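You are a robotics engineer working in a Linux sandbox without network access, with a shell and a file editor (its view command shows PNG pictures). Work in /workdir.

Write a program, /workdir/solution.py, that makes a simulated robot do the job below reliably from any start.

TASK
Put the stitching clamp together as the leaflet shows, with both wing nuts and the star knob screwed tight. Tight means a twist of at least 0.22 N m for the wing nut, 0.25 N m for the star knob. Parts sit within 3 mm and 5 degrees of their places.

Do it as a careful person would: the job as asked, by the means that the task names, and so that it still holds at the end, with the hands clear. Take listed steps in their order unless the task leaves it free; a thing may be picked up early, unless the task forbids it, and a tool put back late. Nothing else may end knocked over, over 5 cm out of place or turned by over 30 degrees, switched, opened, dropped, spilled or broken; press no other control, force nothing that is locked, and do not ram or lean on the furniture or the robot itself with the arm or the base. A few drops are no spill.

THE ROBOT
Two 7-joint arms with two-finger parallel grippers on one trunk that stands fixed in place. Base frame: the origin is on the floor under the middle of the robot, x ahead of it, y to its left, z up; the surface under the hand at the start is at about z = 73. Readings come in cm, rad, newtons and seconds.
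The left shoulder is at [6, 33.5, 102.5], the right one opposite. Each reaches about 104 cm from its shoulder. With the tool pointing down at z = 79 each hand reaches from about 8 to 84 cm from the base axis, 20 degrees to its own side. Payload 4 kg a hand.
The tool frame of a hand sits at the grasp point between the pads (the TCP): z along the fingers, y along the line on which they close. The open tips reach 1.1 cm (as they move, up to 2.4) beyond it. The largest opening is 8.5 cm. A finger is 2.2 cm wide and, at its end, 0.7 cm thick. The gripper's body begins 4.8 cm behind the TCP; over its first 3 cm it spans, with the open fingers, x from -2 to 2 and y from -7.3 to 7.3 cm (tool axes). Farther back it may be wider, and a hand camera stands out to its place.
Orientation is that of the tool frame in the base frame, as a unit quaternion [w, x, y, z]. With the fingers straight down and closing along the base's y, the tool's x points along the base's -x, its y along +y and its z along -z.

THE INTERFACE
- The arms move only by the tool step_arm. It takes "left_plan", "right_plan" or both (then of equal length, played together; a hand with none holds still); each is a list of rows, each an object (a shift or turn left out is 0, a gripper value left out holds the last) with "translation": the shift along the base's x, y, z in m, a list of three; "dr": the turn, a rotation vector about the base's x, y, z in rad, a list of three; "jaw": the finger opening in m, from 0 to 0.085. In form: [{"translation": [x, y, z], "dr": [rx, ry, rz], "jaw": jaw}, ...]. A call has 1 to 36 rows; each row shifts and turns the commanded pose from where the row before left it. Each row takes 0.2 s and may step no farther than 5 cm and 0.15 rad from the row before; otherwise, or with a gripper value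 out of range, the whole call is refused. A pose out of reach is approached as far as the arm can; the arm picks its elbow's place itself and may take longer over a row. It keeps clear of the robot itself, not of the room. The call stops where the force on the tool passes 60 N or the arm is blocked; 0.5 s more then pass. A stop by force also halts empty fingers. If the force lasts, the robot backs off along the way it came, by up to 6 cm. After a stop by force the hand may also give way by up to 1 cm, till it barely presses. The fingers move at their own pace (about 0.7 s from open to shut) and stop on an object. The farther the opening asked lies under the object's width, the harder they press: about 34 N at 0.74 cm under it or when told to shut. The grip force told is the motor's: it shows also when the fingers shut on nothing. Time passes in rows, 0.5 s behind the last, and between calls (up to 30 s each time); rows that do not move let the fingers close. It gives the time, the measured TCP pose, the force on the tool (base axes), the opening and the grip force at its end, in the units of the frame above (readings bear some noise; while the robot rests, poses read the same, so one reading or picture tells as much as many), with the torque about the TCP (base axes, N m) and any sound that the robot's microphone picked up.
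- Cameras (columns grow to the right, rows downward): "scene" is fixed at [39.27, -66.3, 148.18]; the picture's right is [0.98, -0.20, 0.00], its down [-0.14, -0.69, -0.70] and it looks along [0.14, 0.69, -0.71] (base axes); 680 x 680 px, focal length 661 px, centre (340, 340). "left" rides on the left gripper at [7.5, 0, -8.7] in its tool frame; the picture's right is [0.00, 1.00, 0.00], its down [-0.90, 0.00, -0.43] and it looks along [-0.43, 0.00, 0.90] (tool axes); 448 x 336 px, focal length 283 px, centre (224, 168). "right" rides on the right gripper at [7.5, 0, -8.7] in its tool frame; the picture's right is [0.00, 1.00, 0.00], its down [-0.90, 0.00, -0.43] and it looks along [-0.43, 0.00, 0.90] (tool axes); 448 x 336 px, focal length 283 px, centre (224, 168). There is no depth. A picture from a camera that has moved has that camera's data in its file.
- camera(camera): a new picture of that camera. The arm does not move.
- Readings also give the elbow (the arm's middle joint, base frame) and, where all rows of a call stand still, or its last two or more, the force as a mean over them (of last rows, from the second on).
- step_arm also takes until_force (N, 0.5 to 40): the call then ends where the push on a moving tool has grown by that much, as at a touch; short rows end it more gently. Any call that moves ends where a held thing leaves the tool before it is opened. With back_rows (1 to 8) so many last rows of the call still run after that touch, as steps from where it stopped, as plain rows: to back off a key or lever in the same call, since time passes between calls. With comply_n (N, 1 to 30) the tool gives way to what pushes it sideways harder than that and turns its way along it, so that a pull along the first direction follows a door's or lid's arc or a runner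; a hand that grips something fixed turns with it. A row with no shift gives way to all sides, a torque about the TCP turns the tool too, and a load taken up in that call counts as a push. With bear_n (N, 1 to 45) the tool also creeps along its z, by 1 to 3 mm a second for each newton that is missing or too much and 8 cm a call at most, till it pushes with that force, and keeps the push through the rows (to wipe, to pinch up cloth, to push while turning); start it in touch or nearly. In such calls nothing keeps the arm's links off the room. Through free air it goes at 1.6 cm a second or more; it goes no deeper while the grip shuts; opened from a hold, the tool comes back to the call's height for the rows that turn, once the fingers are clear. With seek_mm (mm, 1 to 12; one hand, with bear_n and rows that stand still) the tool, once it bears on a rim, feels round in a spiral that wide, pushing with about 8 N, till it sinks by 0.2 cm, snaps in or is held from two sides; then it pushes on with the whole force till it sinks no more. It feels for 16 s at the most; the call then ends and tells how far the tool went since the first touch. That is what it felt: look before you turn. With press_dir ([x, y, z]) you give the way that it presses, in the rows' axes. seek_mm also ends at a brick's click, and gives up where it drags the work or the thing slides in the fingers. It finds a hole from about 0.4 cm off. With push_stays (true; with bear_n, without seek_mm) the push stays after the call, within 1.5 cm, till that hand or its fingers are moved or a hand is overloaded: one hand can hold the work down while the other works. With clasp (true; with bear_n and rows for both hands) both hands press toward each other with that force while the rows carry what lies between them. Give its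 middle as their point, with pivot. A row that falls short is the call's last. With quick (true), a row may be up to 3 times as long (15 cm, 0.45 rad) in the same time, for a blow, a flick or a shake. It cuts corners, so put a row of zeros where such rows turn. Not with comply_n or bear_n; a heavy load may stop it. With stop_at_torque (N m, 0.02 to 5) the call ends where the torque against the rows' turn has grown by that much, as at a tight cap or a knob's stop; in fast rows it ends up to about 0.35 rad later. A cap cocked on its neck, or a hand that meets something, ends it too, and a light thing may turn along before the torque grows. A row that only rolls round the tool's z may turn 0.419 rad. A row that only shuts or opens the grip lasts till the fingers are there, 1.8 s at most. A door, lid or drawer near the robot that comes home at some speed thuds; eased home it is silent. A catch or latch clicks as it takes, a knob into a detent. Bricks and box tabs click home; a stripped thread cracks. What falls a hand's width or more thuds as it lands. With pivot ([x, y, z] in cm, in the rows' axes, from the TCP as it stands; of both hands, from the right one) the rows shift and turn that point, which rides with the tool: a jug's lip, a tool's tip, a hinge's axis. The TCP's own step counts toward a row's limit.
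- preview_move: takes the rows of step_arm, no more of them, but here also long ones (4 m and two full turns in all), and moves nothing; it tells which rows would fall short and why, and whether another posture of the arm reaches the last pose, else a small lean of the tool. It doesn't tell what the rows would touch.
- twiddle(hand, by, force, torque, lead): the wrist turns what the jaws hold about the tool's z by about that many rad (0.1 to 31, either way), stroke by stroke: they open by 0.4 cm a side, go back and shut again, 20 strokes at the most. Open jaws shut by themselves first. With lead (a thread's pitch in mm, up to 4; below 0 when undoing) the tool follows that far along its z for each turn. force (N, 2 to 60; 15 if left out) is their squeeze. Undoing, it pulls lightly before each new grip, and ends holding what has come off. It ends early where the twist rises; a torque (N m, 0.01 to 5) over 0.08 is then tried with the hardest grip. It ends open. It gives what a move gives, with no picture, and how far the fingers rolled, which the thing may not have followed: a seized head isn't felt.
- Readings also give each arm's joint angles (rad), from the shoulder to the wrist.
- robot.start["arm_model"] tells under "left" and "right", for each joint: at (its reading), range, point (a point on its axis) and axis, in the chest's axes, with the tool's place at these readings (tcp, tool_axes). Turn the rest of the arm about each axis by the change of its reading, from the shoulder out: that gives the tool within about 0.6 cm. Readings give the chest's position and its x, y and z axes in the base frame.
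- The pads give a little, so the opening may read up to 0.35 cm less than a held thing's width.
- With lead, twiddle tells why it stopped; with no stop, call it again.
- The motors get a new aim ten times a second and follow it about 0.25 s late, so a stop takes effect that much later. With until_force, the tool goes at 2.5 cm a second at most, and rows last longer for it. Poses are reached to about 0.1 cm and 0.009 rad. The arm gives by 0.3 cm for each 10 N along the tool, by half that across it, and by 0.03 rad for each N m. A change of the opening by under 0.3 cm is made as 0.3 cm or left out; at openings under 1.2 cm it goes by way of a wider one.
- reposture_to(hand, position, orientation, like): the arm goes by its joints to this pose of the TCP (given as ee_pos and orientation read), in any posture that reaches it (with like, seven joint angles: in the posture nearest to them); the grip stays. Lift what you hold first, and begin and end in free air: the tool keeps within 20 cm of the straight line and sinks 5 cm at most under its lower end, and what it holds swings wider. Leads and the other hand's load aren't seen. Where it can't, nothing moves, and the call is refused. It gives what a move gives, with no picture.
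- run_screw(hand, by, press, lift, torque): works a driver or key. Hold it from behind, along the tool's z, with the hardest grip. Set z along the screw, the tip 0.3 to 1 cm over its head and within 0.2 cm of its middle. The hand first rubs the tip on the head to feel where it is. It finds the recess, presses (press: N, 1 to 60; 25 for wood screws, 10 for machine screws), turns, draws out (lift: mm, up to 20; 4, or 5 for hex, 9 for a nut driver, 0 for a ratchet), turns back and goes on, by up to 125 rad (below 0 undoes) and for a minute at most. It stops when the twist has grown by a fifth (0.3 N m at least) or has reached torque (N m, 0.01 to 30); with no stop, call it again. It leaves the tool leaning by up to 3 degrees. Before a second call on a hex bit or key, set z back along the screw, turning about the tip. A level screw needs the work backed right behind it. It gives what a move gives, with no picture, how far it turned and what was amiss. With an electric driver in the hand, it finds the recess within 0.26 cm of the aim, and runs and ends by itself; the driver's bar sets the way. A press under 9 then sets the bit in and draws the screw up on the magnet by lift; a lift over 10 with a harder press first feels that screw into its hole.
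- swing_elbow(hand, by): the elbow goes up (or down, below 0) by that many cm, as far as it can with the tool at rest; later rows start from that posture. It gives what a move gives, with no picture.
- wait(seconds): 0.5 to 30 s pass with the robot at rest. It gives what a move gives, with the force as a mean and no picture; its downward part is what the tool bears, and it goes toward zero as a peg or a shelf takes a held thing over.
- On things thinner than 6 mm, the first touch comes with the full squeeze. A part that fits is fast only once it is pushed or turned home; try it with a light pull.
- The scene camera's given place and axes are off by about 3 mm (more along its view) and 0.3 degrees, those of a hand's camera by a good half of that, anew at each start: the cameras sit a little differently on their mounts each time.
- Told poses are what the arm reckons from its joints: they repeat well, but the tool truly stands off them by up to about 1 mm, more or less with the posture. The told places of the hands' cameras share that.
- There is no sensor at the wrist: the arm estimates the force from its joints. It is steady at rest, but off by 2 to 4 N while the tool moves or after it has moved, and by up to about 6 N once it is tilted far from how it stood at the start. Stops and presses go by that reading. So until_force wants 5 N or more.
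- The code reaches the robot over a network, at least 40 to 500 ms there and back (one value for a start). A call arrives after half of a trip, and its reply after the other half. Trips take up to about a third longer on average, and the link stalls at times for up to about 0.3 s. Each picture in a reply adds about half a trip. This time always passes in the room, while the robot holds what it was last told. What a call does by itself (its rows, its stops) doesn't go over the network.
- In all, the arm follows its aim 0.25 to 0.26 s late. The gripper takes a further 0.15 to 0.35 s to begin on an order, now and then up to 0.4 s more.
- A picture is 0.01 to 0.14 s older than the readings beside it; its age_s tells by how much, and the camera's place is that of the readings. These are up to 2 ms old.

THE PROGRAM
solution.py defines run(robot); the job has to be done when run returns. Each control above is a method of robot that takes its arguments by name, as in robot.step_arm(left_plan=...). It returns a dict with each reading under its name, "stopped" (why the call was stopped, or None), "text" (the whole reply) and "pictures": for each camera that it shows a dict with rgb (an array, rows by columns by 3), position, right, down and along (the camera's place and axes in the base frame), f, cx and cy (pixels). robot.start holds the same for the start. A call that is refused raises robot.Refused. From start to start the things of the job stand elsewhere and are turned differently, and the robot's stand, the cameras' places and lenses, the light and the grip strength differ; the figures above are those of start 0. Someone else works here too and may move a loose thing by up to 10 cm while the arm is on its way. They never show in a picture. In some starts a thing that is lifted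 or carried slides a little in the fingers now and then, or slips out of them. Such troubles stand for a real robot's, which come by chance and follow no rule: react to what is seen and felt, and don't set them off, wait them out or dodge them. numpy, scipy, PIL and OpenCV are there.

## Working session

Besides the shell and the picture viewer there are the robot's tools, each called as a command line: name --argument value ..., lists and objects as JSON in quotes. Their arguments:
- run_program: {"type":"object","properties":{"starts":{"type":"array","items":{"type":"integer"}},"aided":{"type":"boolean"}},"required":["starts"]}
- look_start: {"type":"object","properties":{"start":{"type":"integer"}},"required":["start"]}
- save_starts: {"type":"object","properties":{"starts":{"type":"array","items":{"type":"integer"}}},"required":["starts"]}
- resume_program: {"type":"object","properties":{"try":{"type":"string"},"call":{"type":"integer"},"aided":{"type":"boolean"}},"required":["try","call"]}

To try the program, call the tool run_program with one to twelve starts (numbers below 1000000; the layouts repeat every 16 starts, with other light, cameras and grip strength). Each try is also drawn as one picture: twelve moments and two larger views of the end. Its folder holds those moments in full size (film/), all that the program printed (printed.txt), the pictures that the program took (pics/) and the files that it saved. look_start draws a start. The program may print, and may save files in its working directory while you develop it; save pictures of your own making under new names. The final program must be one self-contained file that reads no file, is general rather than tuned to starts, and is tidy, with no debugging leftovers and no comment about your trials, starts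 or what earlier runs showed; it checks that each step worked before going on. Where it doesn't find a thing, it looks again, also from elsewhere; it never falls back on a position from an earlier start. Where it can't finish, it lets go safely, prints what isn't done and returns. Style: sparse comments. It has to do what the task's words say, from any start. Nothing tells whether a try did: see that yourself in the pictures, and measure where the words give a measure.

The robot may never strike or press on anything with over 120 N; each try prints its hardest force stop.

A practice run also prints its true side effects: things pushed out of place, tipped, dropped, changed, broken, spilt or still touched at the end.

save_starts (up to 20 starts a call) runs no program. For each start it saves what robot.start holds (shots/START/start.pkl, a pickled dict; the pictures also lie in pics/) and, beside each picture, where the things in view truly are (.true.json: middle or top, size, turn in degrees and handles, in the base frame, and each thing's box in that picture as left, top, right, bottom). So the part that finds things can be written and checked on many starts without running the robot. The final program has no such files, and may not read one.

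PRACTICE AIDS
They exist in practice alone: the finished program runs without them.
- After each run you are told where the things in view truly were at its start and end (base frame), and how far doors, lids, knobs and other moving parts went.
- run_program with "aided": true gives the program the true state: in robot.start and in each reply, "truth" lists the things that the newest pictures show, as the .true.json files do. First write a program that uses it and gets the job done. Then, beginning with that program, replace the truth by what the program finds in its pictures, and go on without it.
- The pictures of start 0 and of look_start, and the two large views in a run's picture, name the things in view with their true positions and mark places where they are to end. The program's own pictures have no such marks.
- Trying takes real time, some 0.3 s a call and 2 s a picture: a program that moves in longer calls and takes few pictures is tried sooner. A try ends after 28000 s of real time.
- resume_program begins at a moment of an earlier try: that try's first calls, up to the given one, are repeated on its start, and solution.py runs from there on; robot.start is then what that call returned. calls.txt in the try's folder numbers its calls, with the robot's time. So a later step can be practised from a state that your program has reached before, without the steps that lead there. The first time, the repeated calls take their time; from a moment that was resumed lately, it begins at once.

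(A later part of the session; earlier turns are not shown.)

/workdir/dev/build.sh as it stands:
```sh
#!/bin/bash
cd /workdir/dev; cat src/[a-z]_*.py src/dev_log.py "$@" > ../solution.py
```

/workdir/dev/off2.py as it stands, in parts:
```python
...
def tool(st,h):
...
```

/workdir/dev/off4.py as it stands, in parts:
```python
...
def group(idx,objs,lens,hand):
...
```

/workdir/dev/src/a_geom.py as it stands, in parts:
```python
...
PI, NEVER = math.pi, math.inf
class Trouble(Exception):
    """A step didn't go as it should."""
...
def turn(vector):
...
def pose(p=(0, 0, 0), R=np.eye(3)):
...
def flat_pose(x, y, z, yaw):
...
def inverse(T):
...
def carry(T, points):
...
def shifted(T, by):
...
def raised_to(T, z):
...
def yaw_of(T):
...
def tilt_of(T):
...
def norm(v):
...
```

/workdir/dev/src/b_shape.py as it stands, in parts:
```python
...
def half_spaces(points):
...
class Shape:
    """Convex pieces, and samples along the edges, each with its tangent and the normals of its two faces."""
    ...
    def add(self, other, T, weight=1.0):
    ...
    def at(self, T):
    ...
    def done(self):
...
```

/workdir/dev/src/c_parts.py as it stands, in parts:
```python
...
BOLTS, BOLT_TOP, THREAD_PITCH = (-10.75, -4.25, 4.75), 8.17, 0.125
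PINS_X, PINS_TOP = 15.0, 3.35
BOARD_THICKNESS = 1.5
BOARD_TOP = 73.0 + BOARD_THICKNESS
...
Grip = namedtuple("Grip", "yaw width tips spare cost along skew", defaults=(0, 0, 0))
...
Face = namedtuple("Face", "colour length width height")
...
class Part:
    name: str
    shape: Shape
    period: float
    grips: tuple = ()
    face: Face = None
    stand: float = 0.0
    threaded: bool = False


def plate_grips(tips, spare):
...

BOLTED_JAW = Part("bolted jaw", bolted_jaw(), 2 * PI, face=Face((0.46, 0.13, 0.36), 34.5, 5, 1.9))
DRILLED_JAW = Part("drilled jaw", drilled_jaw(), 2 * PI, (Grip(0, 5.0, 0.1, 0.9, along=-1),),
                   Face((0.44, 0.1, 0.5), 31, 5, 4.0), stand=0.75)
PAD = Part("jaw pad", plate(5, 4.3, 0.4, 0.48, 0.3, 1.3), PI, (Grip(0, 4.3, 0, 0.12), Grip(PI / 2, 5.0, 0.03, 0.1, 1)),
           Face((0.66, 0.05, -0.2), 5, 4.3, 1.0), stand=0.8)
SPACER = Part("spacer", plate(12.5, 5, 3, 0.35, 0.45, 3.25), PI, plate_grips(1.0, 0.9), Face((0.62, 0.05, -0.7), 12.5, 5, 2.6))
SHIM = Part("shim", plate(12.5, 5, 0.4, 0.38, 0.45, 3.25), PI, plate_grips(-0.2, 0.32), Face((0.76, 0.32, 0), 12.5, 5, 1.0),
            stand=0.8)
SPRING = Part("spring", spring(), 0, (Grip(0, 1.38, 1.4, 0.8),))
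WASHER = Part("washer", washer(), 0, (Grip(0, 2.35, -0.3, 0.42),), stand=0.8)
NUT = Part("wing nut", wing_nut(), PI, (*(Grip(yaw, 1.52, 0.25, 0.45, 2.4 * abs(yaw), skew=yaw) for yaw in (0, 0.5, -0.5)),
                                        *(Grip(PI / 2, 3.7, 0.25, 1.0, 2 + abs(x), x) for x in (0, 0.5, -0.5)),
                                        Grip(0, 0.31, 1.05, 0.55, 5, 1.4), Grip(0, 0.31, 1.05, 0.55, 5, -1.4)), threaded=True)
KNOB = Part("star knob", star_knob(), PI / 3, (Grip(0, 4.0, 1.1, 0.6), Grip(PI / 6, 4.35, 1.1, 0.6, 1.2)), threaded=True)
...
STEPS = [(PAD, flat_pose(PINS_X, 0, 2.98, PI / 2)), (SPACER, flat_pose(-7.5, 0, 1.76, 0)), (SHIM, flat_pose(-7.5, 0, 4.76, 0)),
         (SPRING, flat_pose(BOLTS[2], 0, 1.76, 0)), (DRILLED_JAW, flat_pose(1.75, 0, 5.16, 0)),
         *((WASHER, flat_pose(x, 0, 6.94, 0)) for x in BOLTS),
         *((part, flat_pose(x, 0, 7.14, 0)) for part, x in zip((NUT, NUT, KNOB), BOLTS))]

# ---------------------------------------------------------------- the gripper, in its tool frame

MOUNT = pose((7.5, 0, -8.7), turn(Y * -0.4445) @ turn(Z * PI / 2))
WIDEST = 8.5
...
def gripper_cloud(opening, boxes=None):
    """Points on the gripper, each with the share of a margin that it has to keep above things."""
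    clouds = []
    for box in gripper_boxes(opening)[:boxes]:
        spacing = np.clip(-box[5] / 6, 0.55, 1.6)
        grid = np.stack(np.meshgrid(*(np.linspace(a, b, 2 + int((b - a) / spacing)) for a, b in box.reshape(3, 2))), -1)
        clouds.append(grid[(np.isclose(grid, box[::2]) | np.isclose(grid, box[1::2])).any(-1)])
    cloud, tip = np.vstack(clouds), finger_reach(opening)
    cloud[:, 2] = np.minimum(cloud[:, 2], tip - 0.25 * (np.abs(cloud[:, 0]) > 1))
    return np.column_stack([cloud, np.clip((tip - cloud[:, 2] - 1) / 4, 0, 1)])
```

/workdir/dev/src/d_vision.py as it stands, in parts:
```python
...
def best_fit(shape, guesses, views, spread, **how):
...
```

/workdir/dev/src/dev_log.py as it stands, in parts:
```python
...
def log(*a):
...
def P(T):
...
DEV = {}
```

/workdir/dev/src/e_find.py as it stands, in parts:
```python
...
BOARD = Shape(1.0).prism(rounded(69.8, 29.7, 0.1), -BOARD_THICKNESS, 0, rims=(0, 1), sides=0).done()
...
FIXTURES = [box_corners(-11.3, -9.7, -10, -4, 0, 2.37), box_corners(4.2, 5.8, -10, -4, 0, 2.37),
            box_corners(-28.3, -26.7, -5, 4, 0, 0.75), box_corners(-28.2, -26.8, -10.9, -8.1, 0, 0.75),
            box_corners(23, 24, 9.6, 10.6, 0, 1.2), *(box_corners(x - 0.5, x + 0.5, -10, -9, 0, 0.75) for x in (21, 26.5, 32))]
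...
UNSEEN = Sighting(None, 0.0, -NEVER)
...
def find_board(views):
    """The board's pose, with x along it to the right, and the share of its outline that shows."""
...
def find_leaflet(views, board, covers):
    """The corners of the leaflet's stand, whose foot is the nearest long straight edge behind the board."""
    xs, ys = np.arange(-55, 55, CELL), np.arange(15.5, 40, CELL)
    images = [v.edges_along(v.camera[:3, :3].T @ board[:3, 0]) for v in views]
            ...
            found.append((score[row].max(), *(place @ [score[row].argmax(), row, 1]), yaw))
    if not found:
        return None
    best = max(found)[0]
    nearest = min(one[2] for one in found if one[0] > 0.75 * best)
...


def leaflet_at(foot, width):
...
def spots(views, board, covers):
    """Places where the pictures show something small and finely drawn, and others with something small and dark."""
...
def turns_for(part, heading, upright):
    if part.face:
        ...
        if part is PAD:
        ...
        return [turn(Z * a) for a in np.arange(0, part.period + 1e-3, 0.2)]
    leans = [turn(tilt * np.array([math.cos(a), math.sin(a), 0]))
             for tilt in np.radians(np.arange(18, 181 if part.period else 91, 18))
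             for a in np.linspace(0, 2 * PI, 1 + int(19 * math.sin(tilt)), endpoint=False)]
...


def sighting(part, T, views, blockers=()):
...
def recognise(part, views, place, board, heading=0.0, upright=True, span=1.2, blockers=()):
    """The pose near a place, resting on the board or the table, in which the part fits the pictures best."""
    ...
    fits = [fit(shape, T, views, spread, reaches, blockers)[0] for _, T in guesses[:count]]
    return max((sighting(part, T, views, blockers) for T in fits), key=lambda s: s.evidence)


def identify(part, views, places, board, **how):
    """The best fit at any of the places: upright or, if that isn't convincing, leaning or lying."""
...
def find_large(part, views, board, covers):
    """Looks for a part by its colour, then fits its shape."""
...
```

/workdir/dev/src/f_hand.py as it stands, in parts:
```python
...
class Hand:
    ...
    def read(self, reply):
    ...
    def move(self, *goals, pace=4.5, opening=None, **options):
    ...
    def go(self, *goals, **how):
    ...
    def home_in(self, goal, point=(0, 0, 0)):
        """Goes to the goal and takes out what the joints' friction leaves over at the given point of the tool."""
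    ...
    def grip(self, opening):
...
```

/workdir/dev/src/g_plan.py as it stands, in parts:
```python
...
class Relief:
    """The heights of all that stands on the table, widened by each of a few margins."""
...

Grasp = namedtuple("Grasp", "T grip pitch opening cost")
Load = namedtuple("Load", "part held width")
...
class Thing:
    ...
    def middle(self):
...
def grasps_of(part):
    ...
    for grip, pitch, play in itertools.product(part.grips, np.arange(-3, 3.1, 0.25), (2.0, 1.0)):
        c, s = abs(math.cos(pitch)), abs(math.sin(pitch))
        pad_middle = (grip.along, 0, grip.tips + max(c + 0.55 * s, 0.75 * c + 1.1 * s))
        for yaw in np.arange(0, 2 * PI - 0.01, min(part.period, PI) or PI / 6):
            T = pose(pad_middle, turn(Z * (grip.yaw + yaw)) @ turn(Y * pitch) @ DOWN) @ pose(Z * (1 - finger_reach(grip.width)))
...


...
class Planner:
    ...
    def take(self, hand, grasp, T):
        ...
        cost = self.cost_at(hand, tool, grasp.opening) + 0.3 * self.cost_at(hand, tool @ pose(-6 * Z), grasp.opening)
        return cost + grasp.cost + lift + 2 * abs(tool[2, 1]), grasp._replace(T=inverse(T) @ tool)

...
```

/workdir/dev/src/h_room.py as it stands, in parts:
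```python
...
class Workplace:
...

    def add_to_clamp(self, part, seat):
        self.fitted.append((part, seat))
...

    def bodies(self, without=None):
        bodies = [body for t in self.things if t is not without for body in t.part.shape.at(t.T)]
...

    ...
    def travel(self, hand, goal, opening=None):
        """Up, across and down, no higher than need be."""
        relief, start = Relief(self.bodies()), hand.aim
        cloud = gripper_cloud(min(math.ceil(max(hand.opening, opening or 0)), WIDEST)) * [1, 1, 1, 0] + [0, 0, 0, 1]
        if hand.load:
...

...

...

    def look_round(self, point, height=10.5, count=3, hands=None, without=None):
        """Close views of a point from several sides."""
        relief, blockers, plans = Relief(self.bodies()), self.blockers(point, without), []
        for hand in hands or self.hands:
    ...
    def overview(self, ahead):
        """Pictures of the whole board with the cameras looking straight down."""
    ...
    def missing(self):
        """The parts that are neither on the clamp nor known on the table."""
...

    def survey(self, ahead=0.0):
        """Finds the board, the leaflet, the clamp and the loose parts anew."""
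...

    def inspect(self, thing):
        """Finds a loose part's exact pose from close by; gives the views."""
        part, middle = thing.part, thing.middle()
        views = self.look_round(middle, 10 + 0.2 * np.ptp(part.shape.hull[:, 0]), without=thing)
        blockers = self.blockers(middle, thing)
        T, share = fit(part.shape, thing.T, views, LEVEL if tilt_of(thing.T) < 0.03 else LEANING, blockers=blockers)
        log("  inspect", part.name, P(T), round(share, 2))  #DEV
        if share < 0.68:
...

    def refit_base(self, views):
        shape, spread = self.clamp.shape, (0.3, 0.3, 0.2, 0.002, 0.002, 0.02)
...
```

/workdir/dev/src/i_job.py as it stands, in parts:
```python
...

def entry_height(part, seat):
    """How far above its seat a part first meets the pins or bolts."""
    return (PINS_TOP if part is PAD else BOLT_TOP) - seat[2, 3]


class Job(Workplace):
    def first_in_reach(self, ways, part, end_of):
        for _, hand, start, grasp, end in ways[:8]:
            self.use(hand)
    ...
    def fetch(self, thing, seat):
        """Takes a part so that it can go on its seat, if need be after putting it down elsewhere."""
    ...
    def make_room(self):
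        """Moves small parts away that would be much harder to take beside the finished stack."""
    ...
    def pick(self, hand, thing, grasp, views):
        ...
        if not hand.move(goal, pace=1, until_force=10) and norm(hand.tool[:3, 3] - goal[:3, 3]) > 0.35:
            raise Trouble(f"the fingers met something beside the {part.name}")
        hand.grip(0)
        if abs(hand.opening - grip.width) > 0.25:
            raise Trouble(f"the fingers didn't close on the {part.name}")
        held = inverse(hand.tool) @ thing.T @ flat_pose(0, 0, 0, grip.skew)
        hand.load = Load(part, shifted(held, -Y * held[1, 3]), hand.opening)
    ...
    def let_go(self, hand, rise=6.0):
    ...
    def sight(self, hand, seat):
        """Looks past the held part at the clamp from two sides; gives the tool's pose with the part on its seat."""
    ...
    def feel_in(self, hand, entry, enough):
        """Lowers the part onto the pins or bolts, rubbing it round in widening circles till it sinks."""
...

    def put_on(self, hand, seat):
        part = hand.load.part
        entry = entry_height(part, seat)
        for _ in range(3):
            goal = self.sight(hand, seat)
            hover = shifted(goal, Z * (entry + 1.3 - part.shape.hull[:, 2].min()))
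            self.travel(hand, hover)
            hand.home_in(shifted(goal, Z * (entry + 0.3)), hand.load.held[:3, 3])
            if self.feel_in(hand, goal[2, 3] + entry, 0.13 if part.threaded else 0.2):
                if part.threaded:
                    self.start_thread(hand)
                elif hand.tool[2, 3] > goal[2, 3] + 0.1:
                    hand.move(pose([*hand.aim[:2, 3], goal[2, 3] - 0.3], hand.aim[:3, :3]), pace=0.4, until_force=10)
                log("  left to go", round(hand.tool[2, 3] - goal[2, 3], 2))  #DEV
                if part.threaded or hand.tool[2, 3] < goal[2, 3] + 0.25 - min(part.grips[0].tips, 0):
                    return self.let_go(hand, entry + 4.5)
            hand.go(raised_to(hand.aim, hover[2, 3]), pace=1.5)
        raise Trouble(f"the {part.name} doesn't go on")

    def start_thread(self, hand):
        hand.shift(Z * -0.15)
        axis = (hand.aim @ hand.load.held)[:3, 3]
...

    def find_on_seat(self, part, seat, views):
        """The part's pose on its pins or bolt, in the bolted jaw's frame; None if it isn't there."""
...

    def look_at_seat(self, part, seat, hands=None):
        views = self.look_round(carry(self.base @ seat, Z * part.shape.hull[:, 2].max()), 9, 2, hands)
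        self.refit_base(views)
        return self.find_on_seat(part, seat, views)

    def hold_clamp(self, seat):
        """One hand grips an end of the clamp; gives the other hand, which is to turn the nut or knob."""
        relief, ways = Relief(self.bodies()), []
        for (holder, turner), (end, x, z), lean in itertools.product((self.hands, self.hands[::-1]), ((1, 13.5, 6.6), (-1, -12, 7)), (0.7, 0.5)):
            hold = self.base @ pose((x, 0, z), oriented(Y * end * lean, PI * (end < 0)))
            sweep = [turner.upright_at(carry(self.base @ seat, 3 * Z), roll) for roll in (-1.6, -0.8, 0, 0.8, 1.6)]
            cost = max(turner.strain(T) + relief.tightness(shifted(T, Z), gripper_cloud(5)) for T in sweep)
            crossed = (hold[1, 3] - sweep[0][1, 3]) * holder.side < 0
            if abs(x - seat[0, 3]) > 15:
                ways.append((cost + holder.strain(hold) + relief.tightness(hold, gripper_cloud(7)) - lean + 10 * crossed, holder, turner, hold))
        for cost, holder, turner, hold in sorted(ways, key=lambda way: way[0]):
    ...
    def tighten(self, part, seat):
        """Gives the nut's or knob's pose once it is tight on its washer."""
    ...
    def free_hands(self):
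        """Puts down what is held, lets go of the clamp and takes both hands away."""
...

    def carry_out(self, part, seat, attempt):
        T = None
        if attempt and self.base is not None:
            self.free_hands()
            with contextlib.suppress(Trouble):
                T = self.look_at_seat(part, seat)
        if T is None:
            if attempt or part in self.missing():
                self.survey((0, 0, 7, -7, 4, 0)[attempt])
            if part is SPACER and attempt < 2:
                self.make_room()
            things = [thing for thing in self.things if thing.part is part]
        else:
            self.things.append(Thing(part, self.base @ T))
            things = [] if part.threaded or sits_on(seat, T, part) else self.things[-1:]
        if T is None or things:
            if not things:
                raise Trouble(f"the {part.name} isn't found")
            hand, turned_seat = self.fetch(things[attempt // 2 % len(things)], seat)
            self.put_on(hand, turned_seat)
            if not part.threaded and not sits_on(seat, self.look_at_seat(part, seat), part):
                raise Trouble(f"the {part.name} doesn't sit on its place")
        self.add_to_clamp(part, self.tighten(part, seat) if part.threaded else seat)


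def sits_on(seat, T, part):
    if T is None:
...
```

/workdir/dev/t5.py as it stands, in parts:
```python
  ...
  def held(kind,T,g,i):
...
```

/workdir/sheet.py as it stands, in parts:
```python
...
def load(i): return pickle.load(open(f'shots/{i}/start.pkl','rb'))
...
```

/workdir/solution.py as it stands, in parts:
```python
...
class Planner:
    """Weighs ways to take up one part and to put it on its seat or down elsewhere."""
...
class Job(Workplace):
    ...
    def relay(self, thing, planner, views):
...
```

View /workdir/runs/014_start9/film.png

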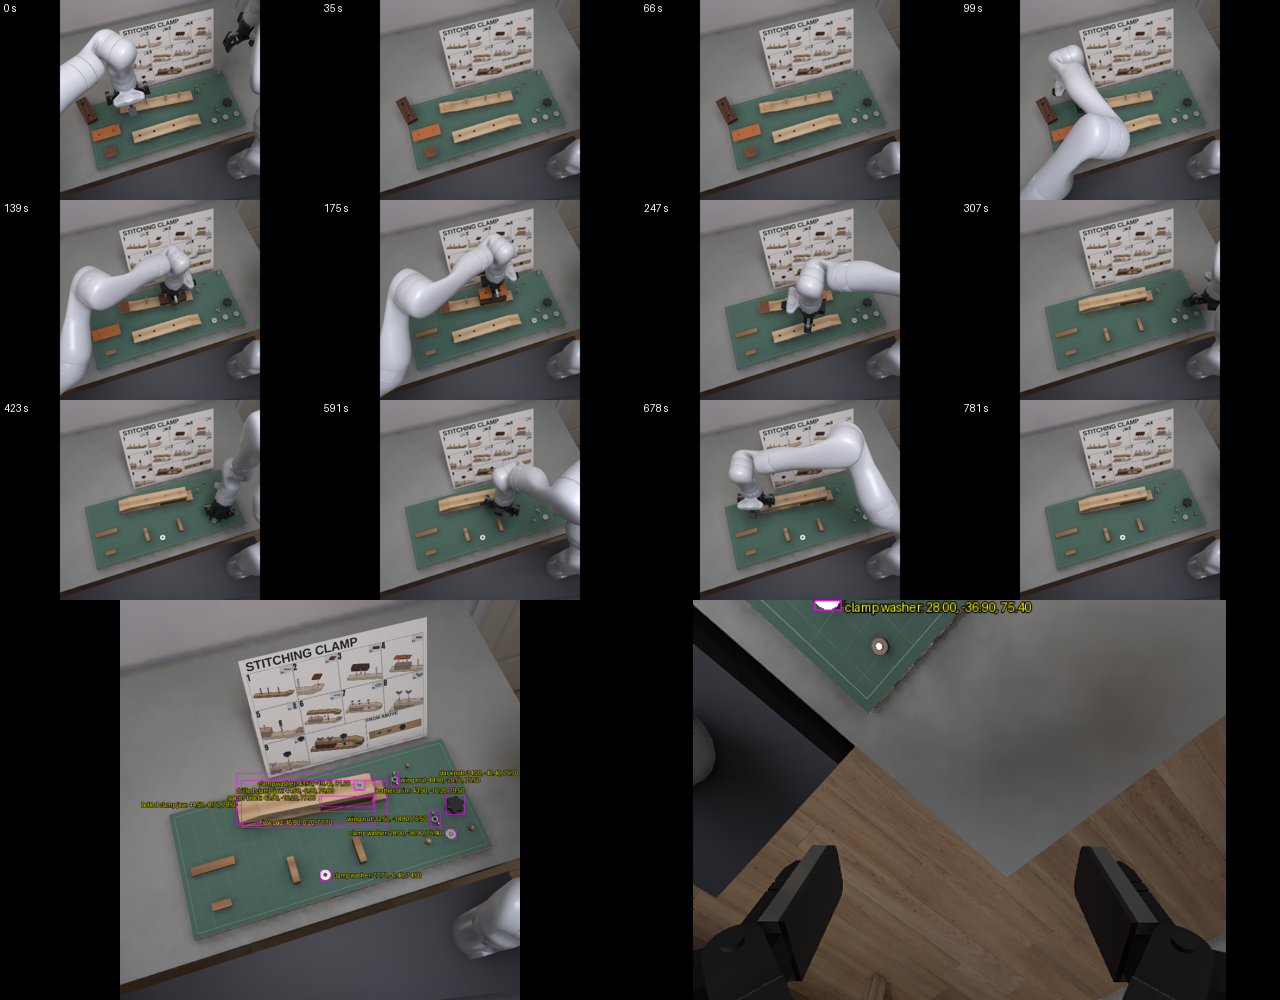

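```bash
cd /workdir/dev; export OMP_NUM_THREADS=1 OPENBLAS_NUM_THREADS=1
cat > ed.py <<'E'
def sub(f,a,b,n=1):
    f='/workdir/dev/src/'+f
    s=open(f).read(); assert s.count(a)==n,(f,a,s.count(a)); open(f,'w').write(s.replace(a,b))
def between(f,a,b,new):
    f='/workdir/dev/src/'+f
    s=open(f).read(); assert s.count(a)==1,(f,a,s.count(a)); i=s.index(a); j=s.index(b,i+1) if b else len(s); open(f,'w').write(s[:i]+new+s[j:])
E
python3 - <<'E'
from ed import *
# square fingertips
sub('c_parts.py',"    cloud[:, 2] = np.minimum(cloud[:, 2], tip - 0.25 * (np.abs(cloud[:, 0]) > 1))\n","")
sub('g_plan.py',"""        c, s = abs(math.cos(pitch)), abs(math.sin(pitch))
        pad_middle = (grip.along, 0, grip.tips + max(c + 0.55 * s, 0.75 * c + 1.1 * s))
""","""        pad_middle = (grip.along, 0, grip.tips + abs(math.cos(pitch)) + abs(math.sin(pitch)))
""")
sub('c_parts.py',"(Grip(0, 4.3, 0, 0.12), Grip(PI / 2, 5.0, 0.03, 0.1, 1))","(Grip(0, 4.3, 0.08, 0.05), Grip(PI / 2, 5.0, 0.08, 0.05, 1))")
sub('c_parts.py',"Grip(0, 2.35, -0.3, 0.42)","Grip(0, 2.35, -0.25, 0.37)")
sub('g_plan.py','Grasp = namedtuple("Grasp", "T grip pitch opening cost")','Grasp = namedtuple("Grasp", "T grip pitch opening cost grounded", defaults=(False,))')
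sub('g_plan.py',"grasp._replace(T=inverse(T) @ tool)","grasp._replace(T=inverse(T) @ tool, grounded=lift > 0.1 and grip.tips < 0)")
sub('i_job.py','''            raise Trouble(f"the fingers met something beside the {part.name}")
''','''            raise Trouble(f"the fingers met something beside the {part.name}")
        if grasp.grounded:
            hand.grip(grip.width + 0.8)
            hand.move(goal @ pose(0.5 * Z), pace=0.07, until_force=5)
''')
# plausible poses only
sub('e_find.py',"""    leans = [turn(tilt * np.array([math.cos(a), math.sin(a), 0]))
             for tilt in np.radians(np.arange(18, 181 if part.period else 91, 18))""","""    leans = [turn(tilt * np.array([math.cos(a), math.sin(a), 0]))
             for tilt in np.radians(np.arange(18, part.most_tilt + 1, 18))""")
sub('e_find.py',"""    return max((sighting(part, T, views, blockers) for T in fits), key=lambda s: s.evidence)
""","""    found = [sighting(part, T, views, blockers) for T in fits if math.degrees(tilt_of(T)) < part.most_tilt + 10]
    return max(found, key=lambda s: s.evidence, default=UNSEEN)
""")
sub('c_parts.py',"    threaded: bool = False\n","    threaded: bool = False\n    most_tilt: float = 180\n")
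sub('c_parts.py',"(Grip(0, 1.38, 1.4, 0.8),))","(Grip(0, 1.38, 1.4, 0.8),), most_tilt=90)")
sub('c_parts.py',"0.37),), stand=0.8)","0.37),), stand=0.8, most_tilt=36)")
sub('c_parts.py',"face=Face((0.46, 0.13, 0.36), 34.5, 5, 1.9))","face=Face((0.46, 0.13, 0.36), 34.5, 5, 1.9), most_tilt=0)")

between('h_room.py',"    def add_to_clamp(","    def bodies(",'''    def clamp_with(self, *more):
        fitted, shape = [*self.fitted, *more], Shape(BOLTED_JAW.shape.step).add(BOLTED_JAW.shape, np.eye(4))
        for part, T in fitted:
            shape.add(part.shape, T, 0.3)
        face = DRILLED_JAW.face._replace(height=6.9) if DRILLED_JAW in dict(fitted) else BOLTED_JAW.face
        return replace(BOLTED_JAW, shape=shape.done(), face=face)

    def add_to_clamp(self, part, seat):
        self.fitted.append((part, seat))
        self.things = [t for t in self.things if norm(t.T[:3, 3] - (self.base @ seat)[:3, 3]) > 2]
        self.clamp = self.clamp_with()

    def due(self):
        """The step that is under way, as a list."""
        return STEPS[len(self.fitted):][:1] if self.base is not None else []

''')
sub('h_room.py',"""        relief, start = Relief(self.bodies()), hand.aim
""","""        unchecked = [body for part, seat in self.due() if not hand.load
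                     for z in (0, entry_height(part, seat)) for body in part.shape.at(self.base @ seat @ pose(Z * z))]
        relief, start = Relief(self.bodies() + unchecked), hand.aim
""")
sub('i_job.py','''def entry_height(part, seat):
    """How far above its seat a part first meets the pins or bolts."""
    return (PINS_TOP if part is PAD else BOLT_TOP) - seat[2, 3]


''','')
sub('c_parts.py','''

# ---------------------------------------------------------------- the gripper''','''

def entry_height(part, seat):
    """How far above its seat a part first meets the pins or bolts."""
    return (PINS_TOP if part is PAD else BOLT_TOP) - seat[2, 3]


# ---------------------------------------------------------------- the gripper''')
sub('h_room.py','''    def look_round(self, point, height=10.5, count=3, hands=None, without=None):''','''    def look_round(self, point, blockers, height=10.5, count=3, hands=None):''')
sub('h_room.py',"relief, blockers, plans = Relief(self.bodies()), self.blockers(point, without), []","relief, plans = Relief(self.bodies()), []")
between('h_room.py',"    def survey(","    def inspect(",'''    def survey(self, ahead):
        """Finds the board, the clamp and the parts that show plainly; gives the spots where others may lie."""
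        views = self.overview(ahead)
        board, share = find_board(views) if views else (None, 0)
        if share < 0.4:
            raise Trouble("the board isn't found")
        covers = [] if self.leaflet is None else [self.leaflet]
        clamps = [self.clamp] + [self.clamp_with(step) for step in self.due() if step[0] is DRILLED_JAW]
        base, clamp = max(((find_large(c, views, board, covers), c) for c in clamps), key=lambda one: one[0].share)
        log("SURVEY board", P(board), round(share, 2), "base", base.T is not None and P(base.T), round(base.share, 2))  #DEV
        if base.share < 0.5:
            raise Trouble("the bolted jaw isn't found")
        earlier = [t for t in self.things if t.part is not STEPS[len(self.fitted)][0]]
        self.board, self.base, self.things = board, flat_pose(*base.T[:2, 3], BOARD_TOP, yaw_of(base.T)), []
        covers += clamp.shape.at(base.T)
        for part in (DRILLED_JAW, SPACER, SHIM, PAD):
            if part in self.missing():
                found = find_large(part, views, board, covers)
                log("  ", part.name, found.T is not None and P(found.T), round(found.share, 2))  #DEV
                if found.share > 0.55:
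                    self.things.append(Thing(part, found.T))
                    covers += part.shape.at(found.T)
        if self.leaflet is None:
            self.leaflet = find_leaflet(views, board, covers + BOARD.at(board))
            log("   leaflet", carry(inverse(board), self.leaflet)[[0, 4], :2].round(1).tolist())  #DEV
        fine, dark = spots(views, board, covers + [self.leaflet] + [carry(board, f) for f in FIXTURES[:5]])
        places = {part: dark if part is KNOB else fine for part in self.missing() if not part.face}
        found = [(recognise(part, views, place, board), part) for part in places for place in places[part]]
        plain = [Thing(part, T) for (T, share, _), part in sorted(found, key=lambda one: -one[0].evidence) if share > 0.66]
        for thing in plain + earlier:
            if thing.part in self.missing() and not self.taken(thing.middle(), 2.2):
                self.things.append(thing)
                log("  ", thing.part.name, P(thing.T), thing in earlier and "kept")  #DEV
        return fine, dark

    def taken(self, place, apart):
        return any(norm((t.middle() - place)[:2]) < apart for t in self.things if not t.part.face)

    def search(self, fine, dark):
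        """Looks closely at the spots for the small parts that are still missing."""
        posts = [carry(self.board, corners.mean(0)) for corners in FIXTURES]
        for kinds, places in (((KNOB,), dark[:3]), ((SPRING, WASHER, NUT), fine)):
            tried = []
            for place in places:
                parts = [part for part in kinds if part in self.missing()]
                known = self.taken(place, 3) or any(norm((place - other)[:2]) < 2.2 for other in posts + tried)
                if parts and not known and len(tried) < 6:
                    tried.append(place)
                    with contextlib.suppress(Trouble):
                        self.examine(place, parts)

    def examine(self, place, parts):
        how = {"span": 1.5, "blockers": self.blockers(place + 0.5 * Z)}
        views = self.look_round(place + 0.5 * Z, how["blockers"])
        found = [(recognise(part, views, place, self.board, **how), part) for part in parts]
        if max(one.share for one, _ in found) < 0.66:
            found = [(identify(part, views, [pose(place)], self.board, **how), part) for part in parts]
        log("   examine", place.round(1), [(p.name, f.T is not None and P(f.T), round(f.share, 2), round(f.evidence, 1)) for f, p in found])  #DEV
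        best, part = max(found, key=lambda one: one[0].share + 0.01 * one[0].evidence)
        if best.share > (0.62 if part is WASHER else 0.53):
            self.things.append(Thing(part, best.T))

''')
sub('e_find.py',"""    if not found:
        return None
    best = max""","""    if not found:
        return leaflet_at(board @ flat_pose(0, 17.5, -BOARD_THICKNESS, 0), 110)
    best = max""")
sub('h_room.py',"""        views = self.look_round(middle, 10 + 0.2 * np.ptp(part.shape.hull[:, 0]), without=thing)
        blockers = self.blockers(middle, thing)
""","""        blockers = self.blockers(middle, thing)
        views = self.look_round(middle, blockers, 10 + 0.2 * np.ptp(part.shape.hull[:, 0]))
""")
between('h_room.py',"    def refit_base(",None,'''    def refit_base(self, views, *others):
        """Finds the clamp's exact pose, as it is known or with one of the other shapes; gives the pose as seen."""
        def best(guesses):
            fits = [best_fit(clamp.shape, guesses, views, (0.3, 0.3, 0.2, 0.002, 0.002, 0.02)) for clamp in (self.clamp, *others)]
            return max(fits, key=lambda result: result[1])

        base, share = best([self.base])
        if share < 0.62:
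            nudges = itertools.product((-1, 0, 1), (-0.7, 0, 0.7), (0,), (-0.04, 0, 0.04))
            base, share = best([self.base @ flat_pose(*nudge) for nudge in nudges])
        log("  base", P(base), round(share, 2))  #DEV
        if share < 0.5:
            raise Trouble("the bolted jaw isn't where it was")
        self.base = flat_pose(*base[:2, 3], (base[2, 3] + BOARD_TOP) / 2, yaw_of(base))
        return base
''')
between('i_job.py',"    def put_on(","    def start_thread(",'''    def put_on(self, hand, seat):
        part = hand.load.part
        entry = entry_height(part, seat)
        for _ in range(3):
            goal = self.sight(hand, seat)
            hover = shifted(goal, Z * (entry + 1.3 - part.shape.hull[:, 2].min()))
            self.travel(hand, hover)
            hand.home_in(shifted(goal, Z * (entry + 0.3)), hand.load.held[:3, 3])
            entered = self.feel_in(hand, goal[2, 3] + entry, 0.18)
            if entered and part.threaded:
                self.start_thread(hand)
            elif entered:
                hand.move(pose([*hand.aim[:2, 3], goal[2, 3] - 0.3], hand.aim[:3, :3]), pace=0.4, until_force=10)
            left = hand.tool[2, 3] - goal[2, 3]
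            log("  left to go", round(left, 2))  #DEV
            if left < np.clip(entry - 0.5, 0.24, 0.8) or entered and part.threaded:
                return self.let_go(hand, entry + 4.5)
            hand.go(raised_to(hand.aim, hover[2, 3]), pace=1.5)
        raise Trouble(f"the {part.name} doesn't go on")

''')
between('i_job.py',"    def find_on_seat(","    def hold_clamp(",'''    def look_at_seat(self, part, seat, hands=None):
        """The part's pose on its pins or bolt, in the bolted jaw's frame; None if it isn't there."""
        entry = entry_height(part, seat)
        views = self.look_round(carry(self.base @ seat, Z * part.shape.hull[:, 2].max()), (), 9, 2, hands)
        base = self.refit_base(views, *([self.clamp_with((part, seat))] if part.face else []))
        heights = np.append(np.arange(0, entry, 0.4 if part.threaded else 1), entry)
        yaws = np.arange(0, part.period, 0.26) if part.threaded else (0,)
        guesses = [base @ seat @ flat_pose(0, 0, z, yaw) for z in heights for yaw in yaws]
        T, share = best_fit(part.shape, guesses, views, (0.1, 0.1, 0.2, 0.01, 0.01, 0.2 if part.threaded else 0.03),
                            reaches=(4, 2.5, 1.5), blockers=[half_spaces(body) for body in self.clamp.shape.at(base)])
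        T = inverse(base) @ T
        log("  on seat", part.name, P(inverse(seat) @ T), round(share, 2))  #DEV
        return T if share > 0.5 and T[2, 3] > seat[2, 3] - 0.25 else None

''')
between('i_job.py',"    def carry_out(","def sits_on(",'''    def carry_out(self, part, seat, attempt):
        T = None
        if attempt or part in self.missing():
            self.free_hands()
            places = self.survey((0, 0, 7, -7, 4, 0)[attempt])
            T = self.look_at_seat(part, seat) if attempt else None
            if T is None:
                self.search(*places)
        if part is SPACER and attempt < 2 and T is None:
            self.make_room()
        if T is None or not (part.threaded or sits_on(seat, T, part)):
            if T is not None:
                self.things = [t for t in self.things if t.part is not part or not part.face] + [Thing(part, self.base @ T)]
            things = [thing for thing in self.things if thing.part is part]
            if not things:
                raise Trouble(f"the {part.name} isn't found")
            self.put_on(*self.fetch(things[attempt // 2 % len(things) if T is None else -1], seat))
            if not part.threaded and not sits_on(seat, self.look_at_seat(part, seat), part):
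                raise Trouble(f"the {part.name} doesn't sit on its place")
        self.add_to_clamp(part, self.tighten(part, seat) if part.threaded else seat)


''')
E
grep -n "self.leaflet" src/*.py; python3 off13.py 17 21 22 26 28 29 2>&1 | cut -c1-170
```

```text
src/h_room.py:11:        self.leaflet, self.base, self.holder = None, None, None
src/h_room.py:32:        if self.leaflet is not None:
src/h_room.py:33:            bodies += [self.leaflet, *BOARD.at(self.board), *(carry(self.board, corners) for corners in FIXTURES)]
src/h_room.py:140:        covers = [] if self.leaflet is None else [self.leaflet]
src/h_room.py:156:        if self.leaflet is None:
src/h_room.py:157:            self.leaflet = find_leaflet(views, board, covers + BOARD.at(board))
src/h_room.py:158:            log("   leaflet", carry(inverse(board), self.leaflet)[[0, 4], :2].round(1).tolist())  #DEV
src/h_room.py:159:        fine, dark = spots(views, board, covers + [self.leaflet] + [carry(board, f) for f in FIXTURES[:5]])
== layout 1 base [51.90 4.80 74.50 y-91.0 t0.0] missing []
  wing nut     [47.20 1.90 74.50 y88.0 t0.0] RELAY 7.5 left pitch 0.25 yaw1.6 al0 op5.7 -> [42.50 22.75 74.50 y90.0 t0.0] 2.1s
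  wing nut     [42.50 22.75 74.50 y90.0 t0.0] direct 1.3 left pitch 0.0 yaw0.0 al0 op3.5 n=22 0.5s
  star knob    [53.81 -32.49 73.61 y38.1 t46.2] RELAY 3.4 right pitch 0.5 yaw0.0 al0 op6.0 -> [42.00 -8.75 74.50 y120.0 t0.0] 2.3s
  star knob    [42.00 -8.75 74.50 y120.0 t0.0] direct 1.5 left pitch 0.0 yaw0.0 al0 op6.0 n=40 0.6s
== layout 5 base [51.50 -4.80 74.50 y-89.0 t0.0] missing []
  wing nut     [31.81 -6.22 73.30 y29.5 t31.3] RELAY 6.4 left pitch 0.5 yaw-0.5 al0 op3.5 -> [41.50 12.75 74.50 y120.0 t0.0] 1.9s
  wing nut     [41.50 12.75 74.50 y120.0 t0.0] direct 1.5 left pitch 0.0 yaw0.0 al0 op3.5 n=22 0.5s
  wing nut     [61.20 -21.70 74.50 y-116.0 t0.0] direct 4.5 right pitch 0.0 yaw0.0 al0 op2.5 n=10 0.3s
== layout 6 base [46.50 10.30 74.50 y-90.0 t0.0] missing []
  spacer       [59.11 39.41 73.80 y87.3 t19.4] RELAY 3.8 left pitch 0.0 yaw0.0 al0 op7.0 -> [43.00 -13.75 74.50 y180.0 t0.0] 1.7s
  spacer       [43.00 -13.75 74.50 y180.0 t0.0] direct 1.5 right pitch 0.0 yaw0.0 al0 op7.0 n=108 0.3s
  wing nut     [25.53 4.48 74.19 y115.6 t119.6] RELAY 31.5 right pitch -2.25 yaw1.6 al0 op5.7 -> [40.10 -20.24 75.44 y60.0 t100.3] 4.1s
  wing nut     [40.10 -20.24 75.44 y60.0 t100.3] RELAY 9.3 left pitch 1.0 yaw1.6 al0 op5.7 -> [43.00 -13.75 74.50 y-120.0 t0.0] 2.4s
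  wing nut     [43.00 -13.75 74.50 y-120.0 t0.0] direct 1.6 left pitch 0.0 yaw0.0 al0 op3.5 n=22 0.6s
  wing nut     [39.30 -26.30 73.00 y-4.0 t0.0] RELAY 7.7 right pitch 0.25 yaw1.6 al0 op5.7 -> [39.25 -19.75 74.50 y-60.0 t0.0] 1.6s
  wing nut     [39.25 -19.75 74.50 y-60.0 t0.0] direct 1.6 left pitch 0.0 yaw0.0 al0 op3.5 n=20 0.5s
== layout 10 base [61.40 0.70 74.50 y-89.0 t0.0] missing []
  spacer       [72.22 33.26 74.25 y-33.8 t12.7] RELAY 4.8 left pitch 0.75 yaw0.0 al0 op7.0 -> [66.25 23.50 74.50 y0.0 t0.0] 1.5s
  spacer       [66.25 23.50 74.50 y0.0 t0.0] direct 2.0 left pitch 0.0 yaw0.0 al0 op7.0 n=44 0.2s
  spring       [42.58 -12.54 73.58 y3.5 t89.5] RELAY 21.1 right pitch -1.5 yaw0.0 al0 op3.4 -> [56.42 -30.25 75.18 y0.0 t89.5] 6.8s
  spring       [56.42 -30.25 75.18 y0.0 t89.5] direct 4.7 right pitch -1.0 yaw0.0 al0 op3.4 n=4 0.1s
  wing nut     [70.60 -5.10 74.50 y65.0 t0.0] RELAY 9.0 right pitch 0.0 yaw-0.5 al0 op3.5 -> [49.00 2.50 74.50 y-60.0 t0.0] 1.1s
  wing nut     [49.00 2.50 74.50 y-60.0 t0.0] direct 2.3 left pitch 0.0 yaw0.0 al0 op3.5 n=8 0.5s
  wing nut     [44.40 -36.20 73.00 y169.0 t0.0] RELAY 8.6 right pitch 0.0 yaw1.6 al0 op5.7 -> [49.00 2.50 74.50 y30.0 t0.0] 1.9s
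  wing nut     [49.00 2.50 74.50 y30.0 t0.0] direct 2.3 left pitch 0.0 yaw0.0 al0 op3.5 n=20 0.6s
== layout 12 base [64.30 -10.30 74.50 y94.0 t0.0] missing []
  spacer       [66.30 26.20 74.50 y139.0 t0.0] direct 3.3 left pitch 0.5 yaw0.0 al0 op7.0 n=22 0.2s
  wing nut     [56.80 -41.20 73.00 y163.0 t0.0] RELAY 10.6 right pitch -0.5 yaw1.6 al-0.5 op5.7 -> [47.00 -18.25 74.50 y90.0 t0.0] 1.3s
  wing nut     [47.00 -18.25 74.50 y90.0 t0.0] direct 2.4 right pitch 0.0 yaw0.0 al0 op3.5 n=12 0.5s
  star knob    [36.66 -27.10 73.53 y-3.7 t45.7] RELAY 4.2 left pitch 0.5 yaw0.0 al0 op6.0 -> [47.00 13.00 74.50 y90.0 t0.0] 2.9s
  star knob    [47.00 13.00 74.50 y90.0 t0.0] direct 2.0 right pitch 0.0 yaw0.0 al0 op6.0 n=20 0.6s
== layout 13 base [50.80 10.30 74.50 y-93.0 t0.0] missing []
  wing nut     [59.80 -13.10 74.50 y9.0 t0.0] direct 4.1 left pitch 0.0 yaw0.0 al0 op3.5 n=10 0.5s
  star knob    [60.25 -25.46 74.22 y-55.0 t62.6] RELAY 4.5 right pitch 0.75 yaw0.0 al0 op6.0 -> [41.50 12.75 74.50 y0.0 t0.0] 5.1s
  star knob    [41.50 12.75 74.50 y0.0 t0.0] direct 1.1 left pitch 0.0 yaw0.0 al0 op6.0 n=42 0.6s
```

```bash
cd /workdir/dev; cat > p1.py <<'E'
DEV["turn"] = 6.0
_fetch = Job.fetch
def fetch(self, thing, seat):
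    if thing.part is WASHER and len(self.fitted) == 6 and self.base[0, 3] < 47 and thing.T[2, 3] > 75:
        views = self.inspect(thing)
        self.relay(thing, Planner(self.hands, thing.part, Relief(self.bodies(thing)), self.base @ seat), views)
    return _fetch(self, thing, seat)
Job.fetch = fetch
E
./build.sh p1.py; python3 -c "import ast;ast.parse(open('../solution.py').read())"; python3 -m pyflakes ../solution.py 2>&1 | head
cat > brief.sh <<'E'
#!/bin/bash
# one line per step
for d in "$@"; do echo "== $d"; python3 - "$d" <<'P'
import sys,re
out=[];t=''
for l in open(f'/workdir/runs/{sys.argv[1]}/log.txt'):
    s=l.strip()
    if l.startswith('      '):
        if not s.startswith('view'): t=s.split()[0]
        if 'stopped' in s and 'until_force' not in s: out[-1]+=' !'+s[s.index('stopped'):][:60]
        continue
    if s.startswith('STEP'): out.append(f'{t} {s[5:]}:')
    elif s.startswith('way'): w=s.split(); i=w.index('pitch'); out[-1]+=f" way({w[i-2]},{w[i-1][0]},p{w[i+1]},{re.search(r'yaw=([-0-9.]+)',s).group(1)[:4]})"
    elif s.startswith('inspect'): out[-1]+=' i'+s.split()[-1]+(s.split()[-2][:-1] if float(s.split()[-2][1:-1])>2 else '')
    elif s.startswith('identify'): out[-1]+=' id'+s.split()[-1]+s.split()[-2][:-1]
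    elif s.startswith('last look'): out[-1]+=' ll'+s.split()[-2]
    elif s.startswith('touch'): out[-1]+=' d'+s.split()[-1]
    elif s.startswith('circle'): out[-1]+=' c'+s.split()[-1]
    elif s.startswith('left to'): out[-1]+=' L'+s.split()[-1]
    elif s.startswith('on seat'): out[-1]+=' S'+s[s.index('['):]
    elif s.startswith('base'): out[-1]+=' b'+s.split()[-1]
    elif s.startswith('twist'): out[-1]+=' '+s.split()[1]
    elif s.startswith('examine'): out[-1]+=' EX'+re.sub(r'\s+',' ',s[7:]).replace("'","")
    elif s.startswith(('TROUBLE','END','no look','Trace')): out[-1]+='\n     '+s
    elif s.startswith('preview') and 'every row' not in s: out[-1]+=' PV:'+s[8:70]
print('\n'.join(out))
P
done
E
chmod +x brief.sh
```

```text
python3.13: No module named pyflakes
```

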